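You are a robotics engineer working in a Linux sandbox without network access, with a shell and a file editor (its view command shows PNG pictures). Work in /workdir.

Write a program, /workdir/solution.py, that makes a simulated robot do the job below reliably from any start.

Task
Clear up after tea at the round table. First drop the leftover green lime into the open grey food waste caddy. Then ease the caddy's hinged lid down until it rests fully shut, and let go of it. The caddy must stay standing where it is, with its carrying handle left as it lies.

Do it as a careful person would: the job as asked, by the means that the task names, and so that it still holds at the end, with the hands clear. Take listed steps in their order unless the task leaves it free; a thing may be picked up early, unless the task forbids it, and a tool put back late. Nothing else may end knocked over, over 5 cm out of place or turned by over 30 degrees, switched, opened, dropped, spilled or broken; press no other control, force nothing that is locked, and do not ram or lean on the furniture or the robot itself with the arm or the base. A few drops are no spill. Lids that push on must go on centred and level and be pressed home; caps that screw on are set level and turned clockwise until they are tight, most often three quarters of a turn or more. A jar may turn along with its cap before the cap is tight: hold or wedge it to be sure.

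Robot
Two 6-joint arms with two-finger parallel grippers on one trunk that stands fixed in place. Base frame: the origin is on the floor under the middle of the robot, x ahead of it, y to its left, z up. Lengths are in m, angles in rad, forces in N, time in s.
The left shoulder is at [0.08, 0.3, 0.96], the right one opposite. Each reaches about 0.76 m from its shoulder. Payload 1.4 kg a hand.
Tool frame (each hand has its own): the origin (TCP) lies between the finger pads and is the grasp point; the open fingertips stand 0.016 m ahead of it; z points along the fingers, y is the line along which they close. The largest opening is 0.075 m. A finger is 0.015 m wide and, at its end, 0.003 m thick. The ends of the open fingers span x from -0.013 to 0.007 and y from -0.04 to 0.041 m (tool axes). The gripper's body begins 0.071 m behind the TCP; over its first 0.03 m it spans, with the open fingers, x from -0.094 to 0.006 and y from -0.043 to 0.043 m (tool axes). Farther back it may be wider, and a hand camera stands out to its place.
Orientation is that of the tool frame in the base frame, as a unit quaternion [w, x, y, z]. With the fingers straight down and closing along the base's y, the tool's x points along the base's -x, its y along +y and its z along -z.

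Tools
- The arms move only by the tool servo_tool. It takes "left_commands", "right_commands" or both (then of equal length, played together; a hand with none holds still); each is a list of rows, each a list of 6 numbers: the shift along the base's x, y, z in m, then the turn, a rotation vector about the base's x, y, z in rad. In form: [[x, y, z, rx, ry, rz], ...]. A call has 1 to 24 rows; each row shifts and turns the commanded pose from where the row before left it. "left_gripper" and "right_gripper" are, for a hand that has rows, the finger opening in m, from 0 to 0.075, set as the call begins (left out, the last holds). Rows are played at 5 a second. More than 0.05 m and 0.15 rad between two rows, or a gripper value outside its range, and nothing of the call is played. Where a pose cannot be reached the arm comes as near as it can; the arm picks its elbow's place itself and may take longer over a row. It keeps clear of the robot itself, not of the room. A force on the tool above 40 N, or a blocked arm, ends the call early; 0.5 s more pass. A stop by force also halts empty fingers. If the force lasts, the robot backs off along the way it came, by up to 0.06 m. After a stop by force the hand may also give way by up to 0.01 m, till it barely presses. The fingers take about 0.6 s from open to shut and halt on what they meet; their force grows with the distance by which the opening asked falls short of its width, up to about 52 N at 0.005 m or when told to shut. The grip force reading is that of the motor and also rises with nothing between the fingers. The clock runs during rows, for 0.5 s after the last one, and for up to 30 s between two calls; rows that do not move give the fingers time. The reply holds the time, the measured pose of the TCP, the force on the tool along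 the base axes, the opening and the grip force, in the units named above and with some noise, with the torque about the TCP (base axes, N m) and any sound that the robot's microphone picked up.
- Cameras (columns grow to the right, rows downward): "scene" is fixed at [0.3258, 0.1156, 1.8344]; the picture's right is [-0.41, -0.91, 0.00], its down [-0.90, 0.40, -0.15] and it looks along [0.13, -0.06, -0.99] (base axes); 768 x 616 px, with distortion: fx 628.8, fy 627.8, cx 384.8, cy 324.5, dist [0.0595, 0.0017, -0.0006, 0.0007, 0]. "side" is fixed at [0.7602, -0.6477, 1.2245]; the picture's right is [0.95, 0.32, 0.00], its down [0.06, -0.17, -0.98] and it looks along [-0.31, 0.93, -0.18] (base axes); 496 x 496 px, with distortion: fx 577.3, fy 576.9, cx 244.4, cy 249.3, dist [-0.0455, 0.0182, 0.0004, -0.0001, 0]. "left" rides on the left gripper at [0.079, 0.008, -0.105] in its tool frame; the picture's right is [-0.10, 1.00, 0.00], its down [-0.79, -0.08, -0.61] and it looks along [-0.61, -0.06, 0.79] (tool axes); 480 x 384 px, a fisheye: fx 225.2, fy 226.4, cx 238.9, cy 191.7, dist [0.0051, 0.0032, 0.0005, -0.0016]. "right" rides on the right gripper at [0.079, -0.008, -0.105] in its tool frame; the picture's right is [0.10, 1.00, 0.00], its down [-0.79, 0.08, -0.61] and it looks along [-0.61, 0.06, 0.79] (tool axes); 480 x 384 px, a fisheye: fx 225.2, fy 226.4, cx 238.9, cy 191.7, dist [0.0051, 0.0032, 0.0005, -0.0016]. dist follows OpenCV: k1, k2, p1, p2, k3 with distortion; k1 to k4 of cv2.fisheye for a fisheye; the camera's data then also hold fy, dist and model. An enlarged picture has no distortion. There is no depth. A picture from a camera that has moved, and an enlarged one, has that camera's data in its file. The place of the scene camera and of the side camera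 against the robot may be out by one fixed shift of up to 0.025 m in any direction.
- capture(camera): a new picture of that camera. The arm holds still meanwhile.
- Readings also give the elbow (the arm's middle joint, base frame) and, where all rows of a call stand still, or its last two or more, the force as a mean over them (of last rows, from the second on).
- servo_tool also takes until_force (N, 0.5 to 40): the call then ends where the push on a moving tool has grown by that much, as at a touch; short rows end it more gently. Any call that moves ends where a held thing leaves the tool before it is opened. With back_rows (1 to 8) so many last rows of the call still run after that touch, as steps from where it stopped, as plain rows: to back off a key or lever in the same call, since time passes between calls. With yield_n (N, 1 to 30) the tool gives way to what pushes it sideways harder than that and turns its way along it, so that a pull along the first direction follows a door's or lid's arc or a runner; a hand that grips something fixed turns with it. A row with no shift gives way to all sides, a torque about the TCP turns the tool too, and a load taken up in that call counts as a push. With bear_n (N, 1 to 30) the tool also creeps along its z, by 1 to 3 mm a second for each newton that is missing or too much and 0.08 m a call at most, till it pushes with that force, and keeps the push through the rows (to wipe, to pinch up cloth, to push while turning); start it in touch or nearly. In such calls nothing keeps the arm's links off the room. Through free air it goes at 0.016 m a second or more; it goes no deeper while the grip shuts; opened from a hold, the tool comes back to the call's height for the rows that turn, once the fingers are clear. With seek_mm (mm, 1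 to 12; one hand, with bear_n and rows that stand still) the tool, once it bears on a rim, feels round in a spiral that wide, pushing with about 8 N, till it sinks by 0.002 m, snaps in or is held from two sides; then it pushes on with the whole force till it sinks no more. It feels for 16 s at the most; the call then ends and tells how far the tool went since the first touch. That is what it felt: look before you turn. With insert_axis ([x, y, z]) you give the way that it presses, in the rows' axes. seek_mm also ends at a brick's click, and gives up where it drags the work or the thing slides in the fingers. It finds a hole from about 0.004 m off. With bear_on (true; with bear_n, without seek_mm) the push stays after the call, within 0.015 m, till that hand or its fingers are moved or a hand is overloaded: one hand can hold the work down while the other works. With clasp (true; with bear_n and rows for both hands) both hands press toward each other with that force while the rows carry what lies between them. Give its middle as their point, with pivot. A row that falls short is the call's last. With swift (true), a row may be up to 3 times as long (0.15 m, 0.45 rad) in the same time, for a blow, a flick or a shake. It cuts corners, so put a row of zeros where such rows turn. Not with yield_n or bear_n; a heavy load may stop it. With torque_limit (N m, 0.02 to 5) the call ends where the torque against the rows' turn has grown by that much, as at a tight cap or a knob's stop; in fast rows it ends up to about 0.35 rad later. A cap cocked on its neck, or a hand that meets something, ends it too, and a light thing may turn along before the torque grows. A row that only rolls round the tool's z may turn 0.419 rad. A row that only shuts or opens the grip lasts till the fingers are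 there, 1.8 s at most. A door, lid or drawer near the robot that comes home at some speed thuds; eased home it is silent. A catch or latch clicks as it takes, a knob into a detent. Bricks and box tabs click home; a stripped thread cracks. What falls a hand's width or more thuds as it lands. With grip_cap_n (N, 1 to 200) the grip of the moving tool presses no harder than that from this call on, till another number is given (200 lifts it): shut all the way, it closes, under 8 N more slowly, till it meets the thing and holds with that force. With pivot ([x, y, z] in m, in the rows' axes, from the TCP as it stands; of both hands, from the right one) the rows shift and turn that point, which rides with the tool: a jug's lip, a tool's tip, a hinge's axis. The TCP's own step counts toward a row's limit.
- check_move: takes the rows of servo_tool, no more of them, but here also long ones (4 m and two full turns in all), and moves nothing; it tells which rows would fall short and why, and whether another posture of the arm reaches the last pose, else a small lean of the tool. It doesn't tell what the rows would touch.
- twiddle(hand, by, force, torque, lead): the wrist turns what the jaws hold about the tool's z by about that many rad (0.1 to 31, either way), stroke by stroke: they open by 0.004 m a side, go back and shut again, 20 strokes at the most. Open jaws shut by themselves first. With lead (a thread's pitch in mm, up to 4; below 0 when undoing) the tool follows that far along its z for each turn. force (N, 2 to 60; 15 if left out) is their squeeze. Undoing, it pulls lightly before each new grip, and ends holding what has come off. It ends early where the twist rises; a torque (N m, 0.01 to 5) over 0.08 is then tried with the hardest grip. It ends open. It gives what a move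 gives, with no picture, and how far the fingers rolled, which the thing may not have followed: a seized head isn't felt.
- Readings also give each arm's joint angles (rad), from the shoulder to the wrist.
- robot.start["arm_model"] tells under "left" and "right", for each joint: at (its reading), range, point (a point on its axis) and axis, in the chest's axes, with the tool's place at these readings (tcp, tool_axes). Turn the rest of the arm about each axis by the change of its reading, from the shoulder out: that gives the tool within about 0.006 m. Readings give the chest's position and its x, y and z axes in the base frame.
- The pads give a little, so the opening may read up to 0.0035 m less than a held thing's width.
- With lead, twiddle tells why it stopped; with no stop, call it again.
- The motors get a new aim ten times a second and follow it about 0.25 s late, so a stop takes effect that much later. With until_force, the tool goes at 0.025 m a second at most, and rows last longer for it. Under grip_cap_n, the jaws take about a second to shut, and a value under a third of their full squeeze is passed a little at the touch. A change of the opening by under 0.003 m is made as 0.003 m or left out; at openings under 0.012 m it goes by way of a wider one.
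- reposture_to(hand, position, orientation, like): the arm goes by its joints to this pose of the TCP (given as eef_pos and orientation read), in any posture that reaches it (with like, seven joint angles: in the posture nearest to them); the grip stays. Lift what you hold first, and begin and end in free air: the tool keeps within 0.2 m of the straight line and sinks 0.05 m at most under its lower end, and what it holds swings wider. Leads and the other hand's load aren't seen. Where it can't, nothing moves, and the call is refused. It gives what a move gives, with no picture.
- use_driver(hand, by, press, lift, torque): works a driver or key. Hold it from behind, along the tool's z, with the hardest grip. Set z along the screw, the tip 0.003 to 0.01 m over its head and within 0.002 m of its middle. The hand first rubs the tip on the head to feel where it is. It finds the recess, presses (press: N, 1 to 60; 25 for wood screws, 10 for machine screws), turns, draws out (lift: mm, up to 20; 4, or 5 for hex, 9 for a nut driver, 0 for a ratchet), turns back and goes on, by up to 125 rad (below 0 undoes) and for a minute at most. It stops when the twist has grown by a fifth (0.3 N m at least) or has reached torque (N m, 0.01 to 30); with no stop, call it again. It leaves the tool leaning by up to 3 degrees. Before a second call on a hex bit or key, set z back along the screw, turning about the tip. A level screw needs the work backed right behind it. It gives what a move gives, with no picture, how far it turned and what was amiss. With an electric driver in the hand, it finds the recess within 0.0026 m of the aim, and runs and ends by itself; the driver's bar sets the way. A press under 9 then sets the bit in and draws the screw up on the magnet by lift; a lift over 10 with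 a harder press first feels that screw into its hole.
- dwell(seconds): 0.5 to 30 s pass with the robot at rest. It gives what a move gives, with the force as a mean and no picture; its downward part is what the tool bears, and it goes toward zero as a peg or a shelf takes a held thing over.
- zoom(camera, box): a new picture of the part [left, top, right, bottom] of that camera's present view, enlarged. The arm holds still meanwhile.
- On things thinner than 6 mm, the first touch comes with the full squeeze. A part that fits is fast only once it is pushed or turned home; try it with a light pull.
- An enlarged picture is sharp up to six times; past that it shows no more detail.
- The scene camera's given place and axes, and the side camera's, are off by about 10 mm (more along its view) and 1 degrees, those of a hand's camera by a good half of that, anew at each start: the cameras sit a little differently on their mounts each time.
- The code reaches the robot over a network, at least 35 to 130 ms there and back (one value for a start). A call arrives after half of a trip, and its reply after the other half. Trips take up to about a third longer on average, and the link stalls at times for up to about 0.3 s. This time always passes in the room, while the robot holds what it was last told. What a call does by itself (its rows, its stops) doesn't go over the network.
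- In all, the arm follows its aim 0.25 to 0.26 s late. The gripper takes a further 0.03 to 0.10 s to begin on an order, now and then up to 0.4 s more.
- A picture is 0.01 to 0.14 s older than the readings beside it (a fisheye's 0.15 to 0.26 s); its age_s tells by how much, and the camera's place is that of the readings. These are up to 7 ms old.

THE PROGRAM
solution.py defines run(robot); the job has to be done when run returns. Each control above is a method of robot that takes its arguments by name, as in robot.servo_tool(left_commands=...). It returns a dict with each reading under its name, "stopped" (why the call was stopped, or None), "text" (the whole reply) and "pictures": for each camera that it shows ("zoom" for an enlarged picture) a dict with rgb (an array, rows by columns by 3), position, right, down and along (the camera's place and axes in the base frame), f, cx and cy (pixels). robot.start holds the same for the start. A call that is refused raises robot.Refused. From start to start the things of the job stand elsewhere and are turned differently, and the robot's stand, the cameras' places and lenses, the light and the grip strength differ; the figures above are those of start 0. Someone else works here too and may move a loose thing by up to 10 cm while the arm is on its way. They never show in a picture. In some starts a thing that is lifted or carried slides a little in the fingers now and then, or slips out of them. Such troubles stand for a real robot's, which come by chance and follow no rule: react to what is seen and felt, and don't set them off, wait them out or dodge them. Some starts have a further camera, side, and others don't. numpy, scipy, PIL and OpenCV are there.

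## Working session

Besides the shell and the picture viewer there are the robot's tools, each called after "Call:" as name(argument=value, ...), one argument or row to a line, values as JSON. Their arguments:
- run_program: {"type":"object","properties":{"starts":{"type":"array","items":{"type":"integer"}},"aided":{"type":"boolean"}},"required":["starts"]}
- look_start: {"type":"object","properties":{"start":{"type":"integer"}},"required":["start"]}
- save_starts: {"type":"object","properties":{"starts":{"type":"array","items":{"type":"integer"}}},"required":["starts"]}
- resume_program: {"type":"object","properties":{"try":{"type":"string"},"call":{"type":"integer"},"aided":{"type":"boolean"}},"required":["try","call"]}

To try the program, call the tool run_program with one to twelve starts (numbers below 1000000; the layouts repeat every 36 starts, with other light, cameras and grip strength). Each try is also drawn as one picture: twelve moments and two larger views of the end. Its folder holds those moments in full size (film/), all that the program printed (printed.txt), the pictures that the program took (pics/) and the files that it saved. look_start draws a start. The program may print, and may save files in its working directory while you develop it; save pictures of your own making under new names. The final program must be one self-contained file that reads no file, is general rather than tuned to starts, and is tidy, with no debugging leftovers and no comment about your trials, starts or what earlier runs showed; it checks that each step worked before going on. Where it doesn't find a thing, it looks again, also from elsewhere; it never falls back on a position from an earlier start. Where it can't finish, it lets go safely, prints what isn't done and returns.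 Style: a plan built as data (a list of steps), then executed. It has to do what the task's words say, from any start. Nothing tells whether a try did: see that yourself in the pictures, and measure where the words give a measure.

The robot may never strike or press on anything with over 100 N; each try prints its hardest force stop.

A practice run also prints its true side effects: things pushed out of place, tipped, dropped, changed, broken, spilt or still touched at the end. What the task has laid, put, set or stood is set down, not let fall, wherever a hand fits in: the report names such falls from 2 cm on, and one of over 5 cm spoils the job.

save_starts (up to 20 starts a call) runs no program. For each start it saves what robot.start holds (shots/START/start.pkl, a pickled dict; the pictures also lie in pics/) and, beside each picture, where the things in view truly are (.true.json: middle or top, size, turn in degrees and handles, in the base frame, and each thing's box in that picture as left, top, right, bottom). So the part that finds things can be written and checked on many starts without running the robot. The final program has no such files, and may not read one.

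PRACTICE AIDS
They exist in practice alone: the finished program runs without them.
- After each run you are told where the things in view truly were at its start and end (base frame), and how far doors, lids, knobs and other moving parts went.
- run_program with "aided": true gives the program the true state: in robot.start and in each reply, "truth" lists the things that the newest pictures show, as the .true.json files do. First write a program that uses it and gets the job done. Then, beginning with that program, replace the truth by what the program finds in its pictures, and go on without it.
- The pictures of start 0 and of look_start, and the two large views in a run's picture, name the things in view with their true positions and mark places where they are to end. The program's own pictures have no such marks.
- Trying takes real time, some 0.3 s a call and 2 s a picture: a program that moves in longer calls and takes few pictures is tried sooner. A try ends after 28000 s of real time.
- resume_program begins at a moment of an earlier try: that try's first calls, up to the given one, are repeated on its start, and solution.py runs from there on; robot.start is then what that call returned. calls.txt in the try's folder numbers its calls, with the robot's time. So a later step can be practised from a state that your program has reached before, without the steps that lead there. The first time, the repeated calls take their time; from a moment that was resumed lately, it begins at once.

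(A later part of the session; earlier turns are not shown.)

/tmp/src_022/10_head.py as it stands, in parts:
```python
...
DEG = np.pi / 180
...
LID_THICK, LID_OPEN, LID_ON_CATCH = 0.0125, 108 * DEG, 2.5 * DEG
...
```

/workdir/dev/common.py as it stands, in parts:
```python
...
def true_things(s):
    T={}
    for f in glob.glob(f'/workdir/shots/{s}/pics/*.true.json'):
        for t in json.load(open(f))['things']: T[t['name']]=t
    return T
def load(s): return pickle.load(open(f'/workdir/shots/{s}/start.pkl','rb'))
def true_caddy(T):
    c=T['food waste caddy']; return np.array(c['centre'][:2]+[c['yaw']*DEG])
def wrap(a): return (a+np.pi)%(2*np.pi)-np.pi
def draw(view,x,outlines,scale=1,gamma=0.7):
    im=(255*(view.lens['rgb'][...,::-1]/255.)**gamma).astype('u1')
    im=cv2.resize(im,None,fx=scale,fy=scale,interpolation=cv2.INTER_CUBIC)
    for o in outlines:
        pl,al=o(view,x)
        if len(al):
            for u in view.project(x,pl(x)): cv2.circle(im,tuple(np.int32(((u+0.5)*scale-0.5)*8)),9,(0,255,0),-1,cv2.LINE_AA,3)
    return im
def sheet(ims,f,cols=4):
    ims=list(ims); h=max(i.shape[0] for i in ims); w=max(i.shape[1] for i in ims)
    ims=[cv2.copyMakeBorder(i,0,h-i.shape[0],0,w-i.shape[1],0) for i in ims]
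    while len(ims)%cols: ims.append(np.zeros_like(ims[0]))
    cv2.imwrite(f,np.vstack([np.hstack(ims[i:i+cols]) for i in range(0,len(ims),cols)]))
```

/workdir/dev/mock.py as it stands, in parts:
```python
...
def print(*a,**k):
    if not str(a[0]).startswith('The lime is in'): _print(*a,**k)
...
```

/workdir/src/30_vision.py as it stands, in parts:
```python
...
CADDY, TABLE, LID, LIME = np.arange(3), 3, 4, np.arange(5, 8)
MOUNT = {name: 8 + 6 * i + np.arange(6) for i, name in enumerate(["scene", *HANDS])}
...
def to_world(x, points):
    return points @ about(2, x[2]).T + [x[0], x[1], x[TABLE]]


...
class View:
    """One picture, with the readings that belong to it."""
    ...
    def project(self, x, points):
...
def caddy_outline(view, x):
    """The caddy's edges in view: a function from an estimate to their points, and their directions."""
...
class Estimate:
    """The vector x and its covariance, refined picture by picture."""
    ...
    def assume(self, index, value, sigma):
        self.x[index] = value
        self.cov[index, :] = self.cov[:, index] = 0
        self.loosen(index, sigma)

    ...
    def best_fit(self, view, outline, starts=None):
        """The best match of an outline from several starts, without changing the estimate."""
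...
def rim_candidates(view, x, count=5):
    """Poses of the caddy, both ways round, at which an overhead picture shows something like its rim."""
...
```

```bash
cd /workdir; ls shots | wc -l; cat > dev/t_cand.py <<'EOF'
exec(open('dev/common.py').read())
ss=[int(a) for a in sys.argv[1:]] or sorted(int(s) for s in os.listdir('shots'))
for s in ss:
    d=load(s); T=true_things(s); t=time.time(); E=Estimate(); v=View('scene',d); tc=true_caddy(T)
    c=np.array(rim_candidates(v,E.x,count=12))[::2]
    e=c-tc; e[:,2]=wrap(2*e[:,2])/2
    good=np.flatnonzero((np.linalg.norm(e[:,:2],axis=1)<0.045)&(np.abs(e[:,2])<8*DEG))
    print(s,'rank',good,[(e[g]*[1000,1000,1/DEG]).round() for g in good[:2]],'%.1fs'%(time.time()-t),flush=True)
EOF
timeout 500 python dev/t_cand.py
```

```text
56
0 rank [ 0 10] [array([31., 10.,  0.]), array([10.,  4.,  0.])] 0.3s
1 rank [0 4 5] [array([  0., -23.,  -3.]), array([12., -2., -3.])] 0.2s
2 rank [0 1] [array([-17., -13.,  -1.]), array([-32.,   8.,  -6.])] 0.2s
3 rank [0 2] [array([-28.,  15.,   4.]), array([-19.,  -6.,   4.])] 0.2s
4 rank [0 4 5 6] [array([ -7., -16.,   2.]), array([-19., -37.,  -3.])] 0.2s
5 rank [0] [array([-10.,  37.,   2.])] 0.2s
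6 rank [0] [array([-7., -5.,  0.])] 0.2s
7 rank [0 1] [array([-5., 12.,  0.]), array([-23.,  33.,  -5.])] 0.2s
8 rank [ 0  1  2 11] [array([-10.,   4.,  -1.]), array([-10.,  25.,  -1.])] 0.2s
9 rank [0 1 5] [array([-19.,   8.,   0.]), array([-22.,  29.,  -5.])] 0.2s
10 rank [0 3 9] [array([ 12., -16.,  -2.]), array([ -9., -25.,  -2.])] 0.2s
11 rank [0 6] [array([-18., -22.,   1.]), array([  3., -13.,   1.])] 0.2s
12 rank [0 1 3] [array([-25., -11.,   3.]), array([-28.,  10.,  -2.])] 0.2s
13 rank [0 1 2] [array([5., 3., 1.]), array([26., -6.,  1.])] 0.2s
14 rank [0 3 5] [array([24., 12., -3.]), array([ 3., 24., -3.])] 0.2s
15 rank [0 2] [array([32., 23., -3.]), array([11., 38., -3.])] 0.2s
16 rank [0 1 2 3 7 8] [array([-17.,   2.,   2.]), array([-26., -19.,   7.])] 0.2s
17 rank [0 1 2 3] [array([ 5.,  4., -1.]), array([-1., 25., -1.])] 0.2s
18 rank [ 0  2 11] [array([-6.,  0.,  0.]), array([-18.,  21.,  -5.])] 0.2s
19 rank [0 1 7] [array([-9., 10.,  0.]), array([-30.,  25.,  -5.])] 0.2s
20 rank [0 1] [array([ -3., -18.,   0.]), array([9., 3., 0.])] 0.2s
21 rank [0 1 2] [array([ 6., -4.,  0.]), array([ 6., 17.,  5.])] 0.2s
22 rank [ 0 10] [array([-18.,   7.,   3.]), array([-39.,  16.,   3.])] 0.2s
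23 rank [ 0  1  6  8  9 11] [array([16.,  6.,  0.]), array([10., 27.,  0.])] 0.2s
24 rank [ 0  4  8 10] [array([21., -7., -1.]), array([24., 14., -1.])] 0.2s
25 rank [0 4] [array([14., -1., -1.]), array([ -7., -10.,  -1.])] 0.2s
26 rank [ 0  1  2  4  8 10] [array([-8.,  3., -3.]), array([ -5., -18.,   7.])] 0.2s
27 rank [0 2] [array([-29.,  -6.,  -1.]), array([-38.,  15.,  -1.])] 0.2s
28 rank [0 1 3] [array([-1., 15.,  1.]), array([-1., 36.,  1.])] 0.2s
29 rank [0] [array([-6., 20., -1.])] 0.2s
30 rank [0] [array([24., 21.,  0.])] 0.2s
31 rank [0 2] [array([ 9., -6., -1.]), array([-6., 15., -1.])] 0.2s
32 rank [0 2] [array([15., 11.,  2.]), array([ 0., 32., -3.])] 0.2s
33 rank [0 2 6] [array([26.,  3., -2.]), array([17., 24., -7.])] 0.2s
34 rank [ 0  3 10] [array([-3., 22.,  1.]), array([6., 1., 1.])] 0.2s
35 rank [0 3 5] [array([-5., 32., -2.]), array([-14.,  11.,  -2.])] 0.2s
36 rank [0 1] [array([19., 10.,  0.]), array([13., 31.,  0.])] 0.2s
37 rank [0 3 7 9] [array([  0., -11.,  -3.]), array([ -6., -32.,   2.])] 0.2s
38 rank [ 0  1  8  9 10] [array([ 1.,  2., -1.]), array([13., 23.,  4.])] 0.2s
39 rank [ 0  2  4 10] [array([ -4., -18.,  -1.]), array([-25., -27.,  -1.])] 0.2s
40 rank [0 4 6 7] [array([-1., 17.,  2.]), array([ 8., 38., -3.])] 0.2s
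41 rank [0 1] [array([29., -8., -3.]), array([14., 13., -3.])] 0.2s
42 rank [0 1] [array([ 2., -8.,  0.]), array([-19.,   7.,  -5.])] 0.2s
43 rank [0 2] [array([-11.,  -9.,   0.]), array([-23.,  12.,   0.])] 0.2s
44 rank [0 2 5] [array([-16.,  13.,  -1.]), array([-13.,  34.,  -1.])] 0.2s
45 rank [ 0  2 11] [array([20., -4.,  0.]), array([17., 17.,  0.])] 0.2s
47 rank [0] [array([-24.,  -1.,   1.])] 0.2s
48 rank [0 3 6] [array([-16., -20.,   3.]), array([-19.,   1.,  -2.])] 0.2s
49 rank [ 0  1 11] [array([-28.,  -6.,   1.]), array([-22.,  15.,   6.])] 0.2s
50 rank [0 2] [array([ 33., -12.,   2.]), array([12.,  3., -3.])] 0.2s
51 rank [0 1] [array([8., 8., 2.]), array([-13.,  23.,  -3.])] 0.2s
53 rank [0 2 8 9] [array([11.,  4., -1.]), array([32., 10.,  4.])] 0.2s
75 rank [0 2 4] [array([14., -3.,  4.]), array([-13., -15.,  -1.])] 0.2s
111 rank [ 0  5 11] [array([-22., -12.,  -1.]), array([-28.,   9.,  -1.])] 0.2s
147 rank [0 1 3] [array([ 23., -15.,  -1.]), array([14.,  6., -6.])] 0.2s
183 rank [0 4] [array([-13.,  21.,  -1.]), array([-34.,  12.,  -1.])] 0.2s
```

```bash
cd /workdir; cat > dev/t_fits.py <<'EOF'
exec(open('dev/common.py').read())
s=int(sys.argv[1])
d=load(s); T=true_things(s); E=Estimate(); v=View('scene',d); tc=true_caddy(T)
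ims=[]
for pose in rim_candidates(v,E.x):
    trial=copy.deepcopy(E); trial.assume([*CADDY,LID],[*pose,LID_OPEN],[0.1,0.1,1.0,2*DEG])
    f=trial.best_fit(v,caddy_outline,[trial.x]); e=f[0][:3]-tc; e[2]=wrap(e[2]); n=len(caddy_outline(v,f[0])[1])
    print((e*[1000,1000,1/DEG]).round(),'%.2f'%f[2],n,'%.0f'%((f[2]-.35)*n), f[0][MOUNT['scene']])
    if abs(e[2])<0.3: ims.append(draw(v,f[0],[caddy_outline])[120:560,300:740])
sheet(ims,'dev/a.png',3)
EOF
timeout 500 python dev/t_fits.py 75; python - <<'EOF'
import json,glob
for t in json.load(open('/workdir/shots/75/pics/000_scene.true.json'))['things']: print(t)
print(open('/workdir/shots/75/pics/000_scene.json').read())
EOF
```

```text
[ 8. -7.  3.] 0.32 248 -7 [ 0.     0.     0.002 -0.008 -0.001  0.   ]
[   9.   -5. -177.] 0.27 233 -19 [ 0.     0.     0.002 -0.006 -0.001  0.   ]
[22.  2. 90.] 0.33 219 -3 [ 0.     0.002  0.013 -0.002 -0.001  0.001]
[ 22.   3. -91.] 0.25 275 -27 [ 0.     0.001  0.004 -0.001 -0.003  0.001]
[-19. -14.  -1.] 0.32 238 -7 [ 0.     0.003  0.018 -0.005 -0.001  0.001]
[-12. -17. 180.] 0.24 207 -22 [-0.    -0.001 -0.006  0.001 -0.001  0.001]
[-255.  381.   19.] 0.31 181 -7 [-0.    -0.001 -0.004  0.002  0.009 -0.004]
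[-260.  384. -161.] 0.23 208 -26 [-0.     0.     0.001  0.001  0.003 -0.001]
[ 0. 17. -7.] 0.20 278 -43 [ 0.     0.001  0.009 -0.    -0.002  0.001]
[ -1.  20. 174.] 0.16 257 -49 [ 0.     0.001  0.007 -0.    -0.     0.   ]
{'name': 'lime', 'centre': [0.437, -0.015, 0.744], 'size': [0.052, 0.05, 0.048], 'yaw': -163.0, 'tilt': 26, 'foot_top_z': [0.708, 0.78], 'box': [353, 418, 392, 460]}
{'name': 'food waste caddy', 'centre': [0.548, -0.139, 0.819], 'size': [0.216, 0.19, 0.188], 'yaw': 26.0, 'tilt': 0, 'foot_top_z': [0.725, 0.913], 'box': [429, 282, 628, 512]}
{'name': 'food waste caddy lid', 'centre': [0.491, -0.022, 1.004], 'handles': [[0.479, 0.004, 1.1]], 'moves': 'turns', 'axis': [-0.9, -0.44, 0.0], 'pivot': [0.507, -0.054, 0.914], 'now': 108.0, 'shut_open': [0.0, 108.0], 'box': [357, 189, 453, 452]}
{'name': 'food waste caddy handle', 'centre': [0.507, -0.055, 0.878], 'handles': [[0.493, -0.025, 0.876]], 'moves': 'turns', 'axis': [0.9, 0.44, 0.0], 'pivot': [0.548, -0.139, 0.885], 'now': -94.0, 'shut_open': [-94.0, 94.0], 'box': [389, 278, 515, 499]}
{'name': 'cornflower teacup', 'centre': [0.723, -0.283, 0.754], 'size': [0.107, 0.084, 0.059], 'yaw': -59.0, 'tilt': 0, 'foot_top_z': [0.725, 0.784], 'box': [645, 345, 735, 415]}
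{"position": [0.2015, -0.2142, 1.7819], "right": [0.6017, -0.7988, 0.0], "down": [-0.7263, -0.5471, -0.4161], "along": [0.3324, 0.2503, -0.9093], "f": 854.3, "cx": 384.8, "cy": 324.5, "fy": 853.0, "dist": [0.0595, 0.0017, -0.0006, 0.0007, 0], "model": "radial", "age_s": 0.026}
```

View /workdir/dev/a.png

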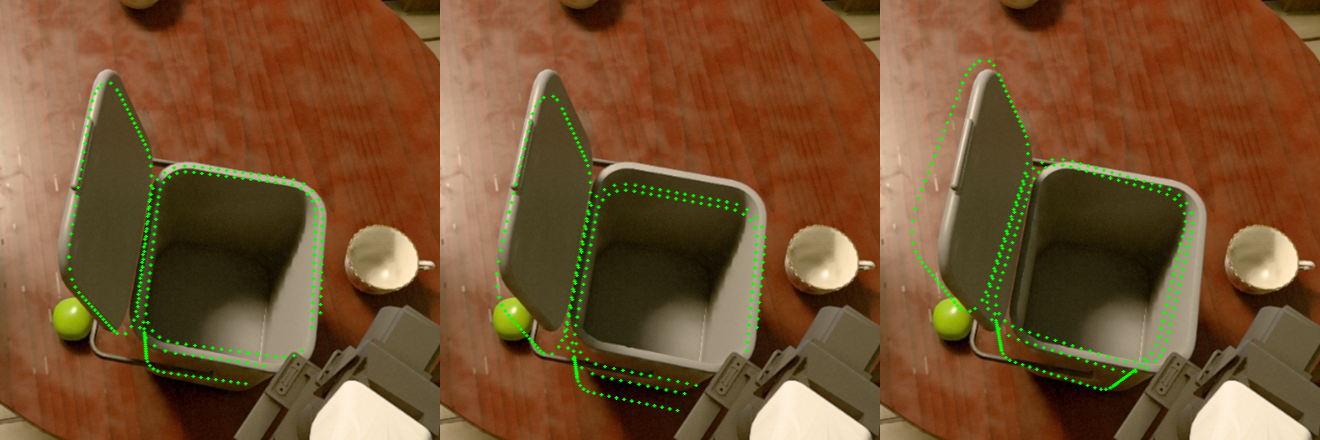

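```bash
cd /workdir; cat > dev/t_thorough.py <<'EOF'
exec(open('dev/common.py').read())
cv2.setNumThreads(1)
part=int(sys.argv[1]); noise=float(sys.argv[2])
ss=[int(a) for a in sys.argv[3:]] or sorted(int(s) for s in os.listdir('shots'))[part::2]
for s in ss:
    d=load(s); T=true_things(s); t=time.time(); E=Estimate(); tc=true_caddy(T)
    L=d['pictures']['scene']; L['position']=np.array(L['position'])+noise*np.array(L['along'])*(1 if s%4<2 else -1)
    v=View('scene',d); right=[];wrong=[]
    for pose in rim_candidates(v,E.x,4):
        trial=copy.deepcopy(E); trial.assume(CADDY,pose,[0.005,0.005,0.05])
        f=trial.best_fit(v,caddy_outline); n=len(caddy_outline(v,f[0])[1]); e=f[0][:3]-tc; e[2]=wrap(e[2])
        (right if np.linalg.norm(e[:2])<0.06 and abs(e[2])<0.12 else wrong).append((round((f[2]-.35)*n),round(f[2],2),n))
    print(s,'f%d'%L['f'],'right',[tuple(map(float,r)) for r in right],'wrong',tuple(map(float,max(wrong))),'%.1fs'%(time.time()-t),flush=True)
EOF
export OMP_NUM_THREADS=1 OPENBLAS_NUM_THREADS=1
(timeout 550 python dev/t_thorough.py 0 0 > /tmp/t0.txt &  timeout 550 python dev/t_thorough.py 1 0 > /tmp/t1.txt; wait); sort -n /tmp/t0.txt /tmp/t1.txt | sed 's/\.0//g'
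```

```text
0 f628 right [(94, 0.72, 252), (92, 0.72, 251)] wrong (93, 0.71, 257) 2.7s
1 f847 right [(87, 0.72, 234)] wrong (50, 0.61, 189) 2.7s
2 f660 right [(99, 0.69, 288), (97, 0.68, 292)] wrong (63, 0.65, 212) 2.7s
3 f854 right [(94, 0.75, 236), (91, 0.76, 224)] wrong (59, 0.63, 210) 2.4s
4 f542 right [(108, 0.75, 268)] wrong (61, 0.62, 225) 2.5s
5 f586 right [(114, 0.77, 274)] wrong (107, 0.74, 273) 2.5s
6 f854 right [(94, 0.72, 257), (88, 0.69, 257), (92, 0.71, 257)] wrong (60, 0.57, 272) 2.7s
7 f718 right [(102, 0.71, 281), (96, 0.69, 281)] wrong (67, 0.59, 281) 2.6s
8 f799 right [(88, 0.67, 274), (90, 0.68, 274), (89, 0.68, 274)] wrong (51, 0.54, 274) 2.6s
9 f514 right [(95, 0.69, 282), (90, 0.67, 280)] wrong (37, 0.52, 224) 2.5s
10 f698 right [(86, 0.66, 274), (87, 0.66, 278), (93, 0.69, 275)] wrong (45, 0.51, 278) 2.5s
11 f819 right [(84, 0.73, 222), (90, 0.73, 236)] wrong (38, 0.52, 226) 2.2s
12 f724 right [(86, 0.76, 209), (90, 0.75, 224), (84, 0.77, 199)] wrong (70, 0.69, 205) 2s
13 f841 right [(88, 0.76, 214), (87, 0.76, 214), (85, 0.74, 214)] wrong (59, 0.68, 180) 2.1s
14 f553 right [(130, 0.82, 276), (126, 0.81, 276)] wrong (78, 0.69, 226) 2.5s
15 f601 right [(113, 0.74, 292), (113, 0.74, 291)] wrong (60, 0.59, 251) 2.6s
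16 f731 right [(90, 0.73, 237), (88, 0.74, 228), (87, 0.72, 237), (91, 0.73, 237)] wrong (60, 0.59, 252) 2.4s
17 f854 right [(75, 0.63, 266), (75, 0.62, 276), (72, 0.65, 239), (75, 0.66, 241)] wrong (52, 0.55, 258) 2.4s
18 f530 right [(101, 0.71, 279), (95, 0.69, 282)] wrong (31, 0.49, 226) 2.5s
19 f854 right [(121, 0.78, 284), (121, 0.78, 280), (29, 0.45, 280)] wrong (81, 0.66, 259) 2.6s
20 f756 right [(93, 0.7, 267), (92, 0.7, 267)] wrong (58, 0.57, 267) 2.5s
21 f557 right [(95, 0.7, 273), (95, 0.7, 272), (94, 0.69, 272)] wrong (59, 0.57, 272) 2.4s
22 f562 right [(90, 0.68, 274)] wrong (46, 0.55, 230) 2.6s
23 f770 right [(101, 0.73, 267), (102, 0.73, 267)] wrong (58, 0.56, 269) 2.5s
24 f556 right [(109, 0.74, 281)] wrong (73, 0.64, 248) 2.5s
25 f779 right [(68, 0.61, 262), (46, 0.52, 276)] wrong (44, 0.51, 279) 2.5s
26 f854 right [(93, 0.69, 271), (91, 0.69, 270), (92, 0.69, 271)] wrong (41, 0.5, 270) 2.5s
27 f571 right [(93, 0.67, 287), (97, 0.69, 286)] wrong (56, 0.57, 257) 2.6s
28 f729 right [(91, 0.68, 274), (96, 0.7, 274), (83, 0.65, 274), (98, 0.71, 273)] wrong (58, 0.57, 263) 2.5s
29 f582 right [(80, 0.64, 280), (72, 0.61, 279)] wrong (48, 0.54, 254) 2.5s
30 f779 right [(81, 0.77, 194)] wrong (64, 0.68, 192) 2.1s
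31 f854 right [(85, 0.66, 273), (80, 0.64, 273)] wrong (42, 0.51, 256) 2.5s
32 f801 right [(114, 0.81, 248), (117, 0.82, 246)] wrong (69, 0.66, 222) 2.4s
33 f723 right [(114, 0.76, 275), (113, 0.76, 275)] wrong (68, 0.66, 222) 2.4s
34 f854 right [(107, 0.72, 287), (108, 0.73, 284)] wrong (67, 0.63, 237) 2.5s
35 f601 right [(104, 0.74, 266), (104, 0.74, 264)] wrong (60, 0.6, 238) 2.4s
36 f637 right [(69, 0.6, 280), (70, 0.6, 281), (76, 0.62, 280)] wrong (43, 0.5, 281) 2.4s
37 f668 right [(115, 0.78, 267), (102, 0.75, 253)] wrong (66, 0.64, 225) 2.4s
38 f854 right [(95, 0.77, 224), (96, 0.78, 224)] wrong (47, 0.56, 224) 2s
39 f854 right [(89, 0.74, 226), (82, 0.72, 218)] wrong (49, 0.58, 217) 2.4s
40 f535 right [(102, 0.73, 270)] wrong (55, 0.6, 226) 2.4s
41 f596 right [(85, 0.64, 295), (79, 0.62, 295)] wrong (34, 0.48, 255) 2.6s
42 f657 right [(88, 0.7, 252), (84, 0.7, 238)] wrong (58, 0.59, 241) 2.3s
43 f704 right [(124, 0.82, 262), (121, 0.82, 258)] wrong (66, 0.64, 225) 2.4s
44 f649 right [(100, 0.74, 255), (100, 0.73, 259)] wrong (66, 0.63, 240) 2.3s
45 f529 right [(105, 0.73, 276), (102, 0.72, 277)] wrong (67, 0.63, 240) 2.4s
47 f854 right [(104, 0.73, 273), (93, 0.69, 274)] wrong (51, 0.54, 273) 2.4s
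48 f772 right [(86, 0.73, 227), (88, 0.71, 241)] wrong (55, 0.66, 178) 2.2s
49 f630 right [(95, 0.7, 273), (96, 0.7, 275), (87, 0.67, 274)] wrong (63, 0.59, 265) 2.4s
50 f572 right [(109, 0.73, 286), (106, 0.72, 284)] wrong (75, 0.66, 239) 2.4s
51 f622 right [(118, 0.79, 269), (114, 0.78, 266)] wrong (78, 0.64, 270) 2.4s
53 f832 right [(91, 0.75, 226), (89, 0.75, 226)] wrong (41, 0.54, 212) 1.9s
75 f854 right [(61, 0.59, 258), (67, 0.63, 235)] wrong (29, 0.49, 211) 2.3s
111 f854 right [(89, 0.75, 221)] wrong (87, 0.73, 231) 2.3s
147 f854 right [(86, 0.69, 251), (88, 0.67, 271), (85, 0.72, 232)] wrong (56, 0.59, 233) 2.3s
183 f832 right [(88, 0.75, 221)] wrong (49, 0.58, 217) 2.1s
```

```bash
cd /workdir; cat > dev/t_fits.py <<'EOF'
exec(open('dev/common.py').read())
ims=[]
for s in map(int,sys.argv[1:]):
    d=load(s); T=true_things(s); E=Estimate(); v=View('scene',d); tc=true_caddy(T); wrong=[]
    for pose in rim_candidates(v,E.x,4):
        trial=copy.deepcopy(E); trial.assume(CADDY,pose,[0.005,0.005,0.05])
        f=trial.best_fit(v,caddy_outline); e=f[0][:3]-tc; e[2]=wrap(e[2]); n=len(caddy_outline(v,f[0])[1])
        print(s,(e*[1000,1000,1/DEG]).round(),'%.2f'%f[2],n,'%.0f'%((f[2]-.35)*n), f[0][MOUNT['scene']])
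        if abs(e[2])>0.5: wrong.append(((f[2]-.35)*n,f[0]))
    x=max(wrong,key=lambda w:w[0])[1]; u=np.int32(v.project(x,to_world(x,np.array([0,0,.2])))); u=np.clip(u,220,[548,396])
    ims.append(draw(v,x,[caddy_outline])[u[1]-220:u[1]+220,u[0]-220:u[0]+220])
sheet(ims,'dev/a.png',3)
EOF
timeout 500 python dev/t_fits.py 0 5 111 12 30 14
```

```text
0 [30. 10.  0.] 0.72 252 94 [-0.004 -0.006  0.011 -0.006  0.004 -0.001]
0 [ 30.  10. 180.] 0.54 268 51 [-0.003 -0.007  0.011 -0.006  0.002 -0.001]
0 [11. 64.  0.] 0.71 257 93 [-0.033  0.022  0.003 -0.017 -0.009 -0.007]
0 [  11.   65. -180.] 0.54 266 49 [-0.027  0.017  0.003 -0.023 -0.016 -0.005]
0 [32. 63. 91.] 0.38 227 8 [-0.013  0.029 -0.069 -0.014 -0.014 -0.003]
0 [ 26.  66. -90.] 0.30 270 -13 [-0.01  -0.013 -0.02   0.009 -0.007 -0.   ]
0 [16. 45. -0.] 0.72 251 92 [-0.024  0.013  0.006 -0.013 -0.003 -0.   ]
0 [ 16.  46. 180.] 0.53 265 47 [-0.019  0.01   0.006 -0.017 -0.009  0.001]
5 [ -10.   37. -179.] 0.65 227 68 [ 0.002  0.001 -0.015  0.001  0.    -0.001]
5 [-9. 37.  0.] 0.77 274 114 [ 0.001  0.004 -0.014  0.004  0.001 -0.002]
5 [-18.  44.  90.] 0.45 270 26 [ 0.005  0.002 -0.036  0.001  0.004  0.003]
5 [-18.  44. -90.] 0.44 270 23 [ 0.007  0.    -0.038 -0.     0.003  0.004]
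5 [ -24.   56. -180.] 0.56 226 47 [-0.009  0.009  0.006 -0.01  -0.009  0.003]
5 [-23.  57.  -0.] 0.74 273 107 [-0.008  0.011 -0.019 -0.005 -0.006  0.002]
5 [-12.  63.  91.] 0.43 271 20 [-0.003  0.    -0.047  0.004 -0.006 -0.001]
5 [-13.  64. -89.] 0.42 270 18 [-0.001 -0.001 -0.054  0.003 -0.007 -0.   ]
111 [-23. -11.  -0.] 0.75 221 89 [ 0.006 -0.001  0.014 -0.002 -0.004  0.002]
111 [-22. -12. 180.] 0.58 215 50 [ 0.003 -0.     0.014 -0.001 -0.     0.001]
111 [-47.  40.   0.] 0.73 231 87 [-0.034  0.007  0.008 -0.005 -0.022 -0.006]
111 [ -47.   41. -180.] 0.55 228 46 [-0.032  0.007  0.007 -0.005 -0.024 -0.005]
111 [-11.  -5.  89.] 0.39 207 8 [-0.013 -0.014 -0.053  0.014 -0.007 -0.002]
111 [-10.  -5. -92.] 0.35 259 -1 [-0.012 -0.008 -0.055  0.022 -0.008 -0.002]
111 [-31.  45.  90.] 0.26 238 -20 [ 0.001 -0.001  0.002  0.001 -0.001  0.001]
111 [-31.  45. -90.] 0.29 262 -17 [ 0.    -0.     0.006  0.002  0.     0.001]
12 [ -25.  -11. -179.] 0.71 186 67 [-0.002  0.003 -0.001  0.001  0.001 -0.003]
12 [-24. -11.   1.] 0.76 209 86 [-0.005  0.004  0.001  0.004  0.005 -0.004]
12 [ -27.    9. -180.] 0.69 205 70 [-0.008 -0.007  0.003  0.009 -0.002  0.002]
12 [-27.   9.   0.] 0.75 224 90 [-0.011 -0.006  0.005  0.01   0.002  0.   ]
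12 [-38.  -2.  91.] 0.38 217 7 [ 0.004  0.002  0.029  0.     0.002 -0.002]
12 [-36.  -4. -89.] 0.38 189 5 [-0.009 -0.013 -0.027  0.011 -0.008 -0.002]
12 [ -19.  -30. -179.] 0.72 170 63 [ 0.005  0.01  -0.004 -0.007  0.006 -0.003]
12 [-19. -30.   1.] 0.77 199 84 [ 0.002  0.014 -0.003 -0.003  0.01  -0.004]
30 [ 24.  21. 180.] 0.56 226 48 [ 0.001  0.     0.009 -0.001  0.002 -0.001]
30 [23. 20. -0.] 0.77 194 81 [0.002 0.008 0.005 0.008 0.001 0.   ]
30 [ 49.  54. 179.] 0.56 226 48 [ 0.012  0.021 -0.001 -0.016  0.009 -0.002]
30 [49. 54.  0.] 0.68 192 64 [ 0.013  0.024 -0.005 -0.013  0.008 -0.   ]
30 [ 9. 21. 90.] 0.34 226 -3 [ 0.001  0.    -0.001 -0.002 -0.     0.   ]
30 [ 11.  20. -90.] 0.40 207 11 [ 0.012 -0.015 -0.031  0.012  0.01  -0.003]
30 [28.  1. 90.] 0.34 226 -2 [-0.009  0.012  0.034 -0.007 -0.011  0.003]
30 [ 31.   1. -91.] 0.45 207 21 [-0.002 -0.017 -0.066  0.013 -0.002 -0.   ]
14 [ 24.  12. 180.] 0.69 226 78 [-0.    -0.001  0.028  0.001  0.004  0.001]
14 [23. 12. -0.] 0.82 276 130 [ 0.003 -0.001  0.029  0.002 -0.     0.003]
14 [13. 18. 89.] 0.44 260 22 [-0.002  0.002 -0.024  0.002  0.002  0.002]
14 [ 12.  18. -92.] 0.41 275 17 [-0.    -0.    -0.007  0.001  0.001  0.001]
14 [ 137.  158. -177.] 0.28 235 -17 [ 0.001 -0.008  0.009 -0.003  0.003 -0.   ]
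14 [138. 159.   1.] 0.31 276 -11 [ 0.001  0.002 -0.015 -0.001  0.001 -0.001]
14 [  4.  23. 180.] 0.67 226 73 [-0.01  -0.     0.024 -0.002 -0.009  0.002]
14 [ 4. 23. -0.] 0.81 276 126 [-0.01   0.002  0.025 -0.    -0.008  0.002]
```

View /workdir/dev/a.png

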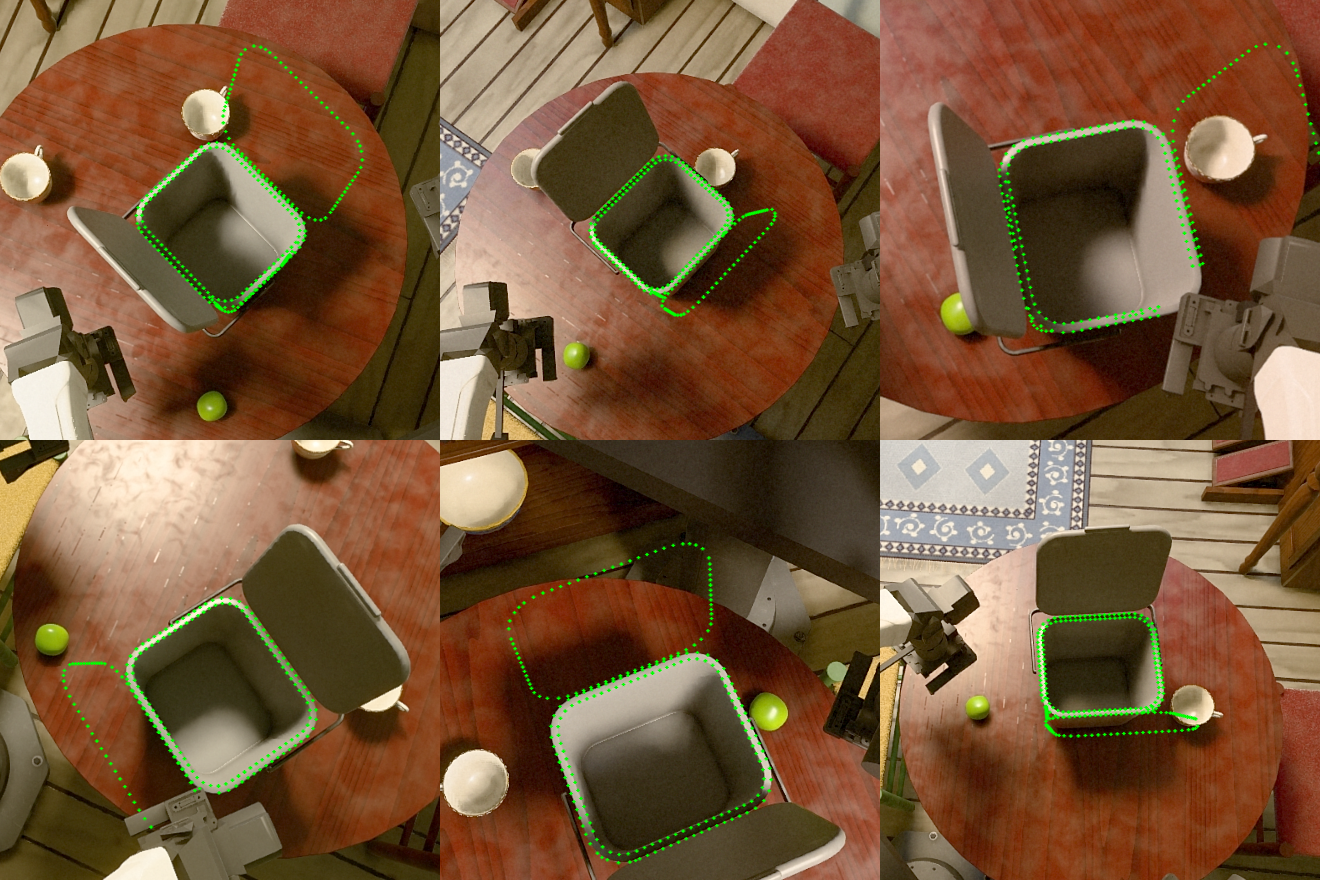

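```bash
cd /workdir; grep -h "fit scene caddy" runs/01[5-9]_start*/log.txt runs/02[0-6]_start*/log.txt | awk '{print $4,$6,$8,($10<20?"shut":"open")}' > /tmp/m.txt; python - <<'EOF'
import numpy as np
R=[l.split() for l in open('/tmp/m.txt')]
for k in ('open','shut'):
    a=np.array([[float(r[1]),float(r[2])] for r in R if r[3]==k])
    print(k,len(a),'match pct',np.percentile(a[:,0],[0,1,2,5,10,50]),'n pct',np.percentile(a[:,1],[0,1,2,5,10,50]))
print([r for r in R if r[0]=='False' or float(r[1])<0.53 or int(r[2])<90])
EOF
grep -c "Could not" runs/02[1-6]_start*/log.txt | grep -v ":0"; cat dev/ed.py; cat dev/mock.py | head -60
```

```text
open 254 match pct [0.48   0.5953 0.63   0.65   0.65   0.72  ] n pct [130.   151.53 156.06 171.   189.3  267.  ]
shut 80 match pct [0.52   0.5279 0.5358 0.55   0.579  0.66  ] n pct [ 74.    74.    80.38  90.7   92.   139.  ]
[['True', '0.79', '85', 'shut'], ['True', '0.73', '85', 'shut'], ['True', '0.52', '150', 'shut'], ['True', '0.78', '74', 'shut'], ['True', '0.87', '74', 'shut'], ['False', '0.48', '195', 'open'], ['False', '0.48', '194', 'open']]
runs/021_start12/log.txt:1
runs/021_start17/log.txt:1
runs/023_start52/log.txt:2
runs/023_start88/log.txt:1
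runs/025_start52/log.txt:1
runs/026_start100/log.txt:1
runs/026_start101/log.txt:1
runs/026_start105/log.txt:1
runs/026_start107/log.txt:6
runs/026_start72/log.txt:7
runs/026_start73/log.txt:7
runs/026_start74/log.txt:1
runs/026_start75/log.txt:6
runs/026_start76/log.txt:1
def sub(f, a, b):
    s = open(f).read(); assert s.count(a) == 1, (f, a, s.count(a)); open(f, 'w').write(s.replace(a, b))
def cut(f, a, z, b):
    s = open(f).read(); assert s.count(a) == 1, (f, a, s.count(a)); i = s.index(a); j = s.index(z, i); open(f, 'w').write(s[:i] + b + s[j:])
H, A, V, P, J, S = ['/workdir/src/%s.py' % n for n in ('10_head', '20_arm', '30_vision', '40_plan', '50_job', '60_steps')]
exec(open('/workdir/dev/common.py').read())
class Refused(Exception): pass
class Mock:
    Refused=Refused
    def __init__(s,n,lime=None):
        s.d=load(n); T=true_things(n); s.caddy=true_caddy(T); s.lime=np.array((T['lime']['centre'][:2] if lime is None else list(lime))+[0.747])
        s.q={h:read_joints(s.d,h) for h in HANDS}; s.cmd={h:list(forward(h,s.q[h])) for h in HANDS}; s.op={h:0.075 for h in HANDS}
        s.held=None; s.t=0; s.calls=0; s.pics=0; s.minroom=9; s.start=s.reply(); s.push=0
    def reply(s,**k):
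        r={'clock':s.t,'stopped':None,'text':'',**k}
        for h,sd in HANDS.items():
            q=s.q[h]; r[h+'_joint angles']=[-sd*q[0],q[1],0,q[2],q[3],np.pi/2-sd*q[4],-sd*q[5]]; r[h+'_opening']=s.op[h]
        return r
    def capture(s,camera): s.pics+=1; return s.reply(pictures={camera:s.d['pictures'][camera]})
    def dwell(s,seconds): s.t+=seconds; return s.reply()
    def servo_tool(s,**a):
        s.calls+=1; heard=None
        for h in HANDS:
            rows=a.get(h+'_commands')
            if not rows: continue
            assert 1<=len(rows)<=24
            for r in np.array(rows):
                assert np.linalg.norm(r[:3])<=0.05 and np.linalg.norm(r[3:])<=0.15,r
                s.cmd[h]=[s.cmd[h][0]+r[:3],turn(r[3:])@s.cmd[h][1]]; s.q[h],room=inverse(h,*s.cmd[h]); s.minroom=min(s.minroom,room); s.t+=0.2; heard=heard or (s.op[h]==0 and s.cmd[h][0][2]<0.89 and 'click')
            s.t+=0.5
            if h+'_gripper' in a:
                g=a[h+'_gripper']; s.op[h]=g
                if g==0 and np.linalg.norm(s.cmd[h][0]-s.lime)<0.03: s.op[h]=0.047; s.held=h
                elif s.held==h: s.lime=np.r_[s.cmd[h][0][:2],0.75]; s.held=None; heard='thud'
        return s.reply(heard=heard)
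class View:
    def __init__(s,name,*a): s.name=name
def sc(self,view,lids=None): self.x[CADDY]=M.caddy; self.x[SLACK['left']]=0; self.x[SLACK['right']]=0; return True
def sl(self,view,**k): self.x[LIME]=M.lime; return True
Estimate.spot_caddy=sc; Estimate.spot_lime=sl; Estimate.absorb=lambda *a:True
find_cups=lambda v,x:[np.array(t['centre'][:2]) for n,t in true_things(S).items() if 'cup' in n]
_r=Planner.route; notes=[]
def rr(self,*a,**k):
    t=time.time(); p=_r(self,*a,**k); notes.append('%s%.1f/%.2f'%(self.hand[0].upper() if k else self.hand[0],np.linalg.norm(np.diff(p,axis=0)*LEVER,axis=1).sum(),forward(self.hand,p)[0][:,2].max())); return p
Planner.route=rr
_l=Planner.lid_on_finger
_db=Job.draw_back
def db(self,hand,dist,**k):
    if self.hold is not None and dist: notes.append('rest%.1f'%(self.planner(hand).lid_on_finger(self.joints(hand),LID_JAWS)/DEG))
    _db(self,hand,dist,**k)
Job.draw_back=db
_print=print
def print(*a,**k):
    if not str(a[0]).startswith('The lime is in'): _print(*a,**k)
if __name__=='__main__':
  for S in [int(a) for a in sys.argv[1:]] or range(36):
    M=Mock(S); notes.clear(); t=time.time(); run(M); print(S,'t%.0f calls %d pics %d room %.2f cpu %.0f'%(M.t,M.calls,M.pics,M.minroom,time.time()-t),*notes,flush=True)
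```

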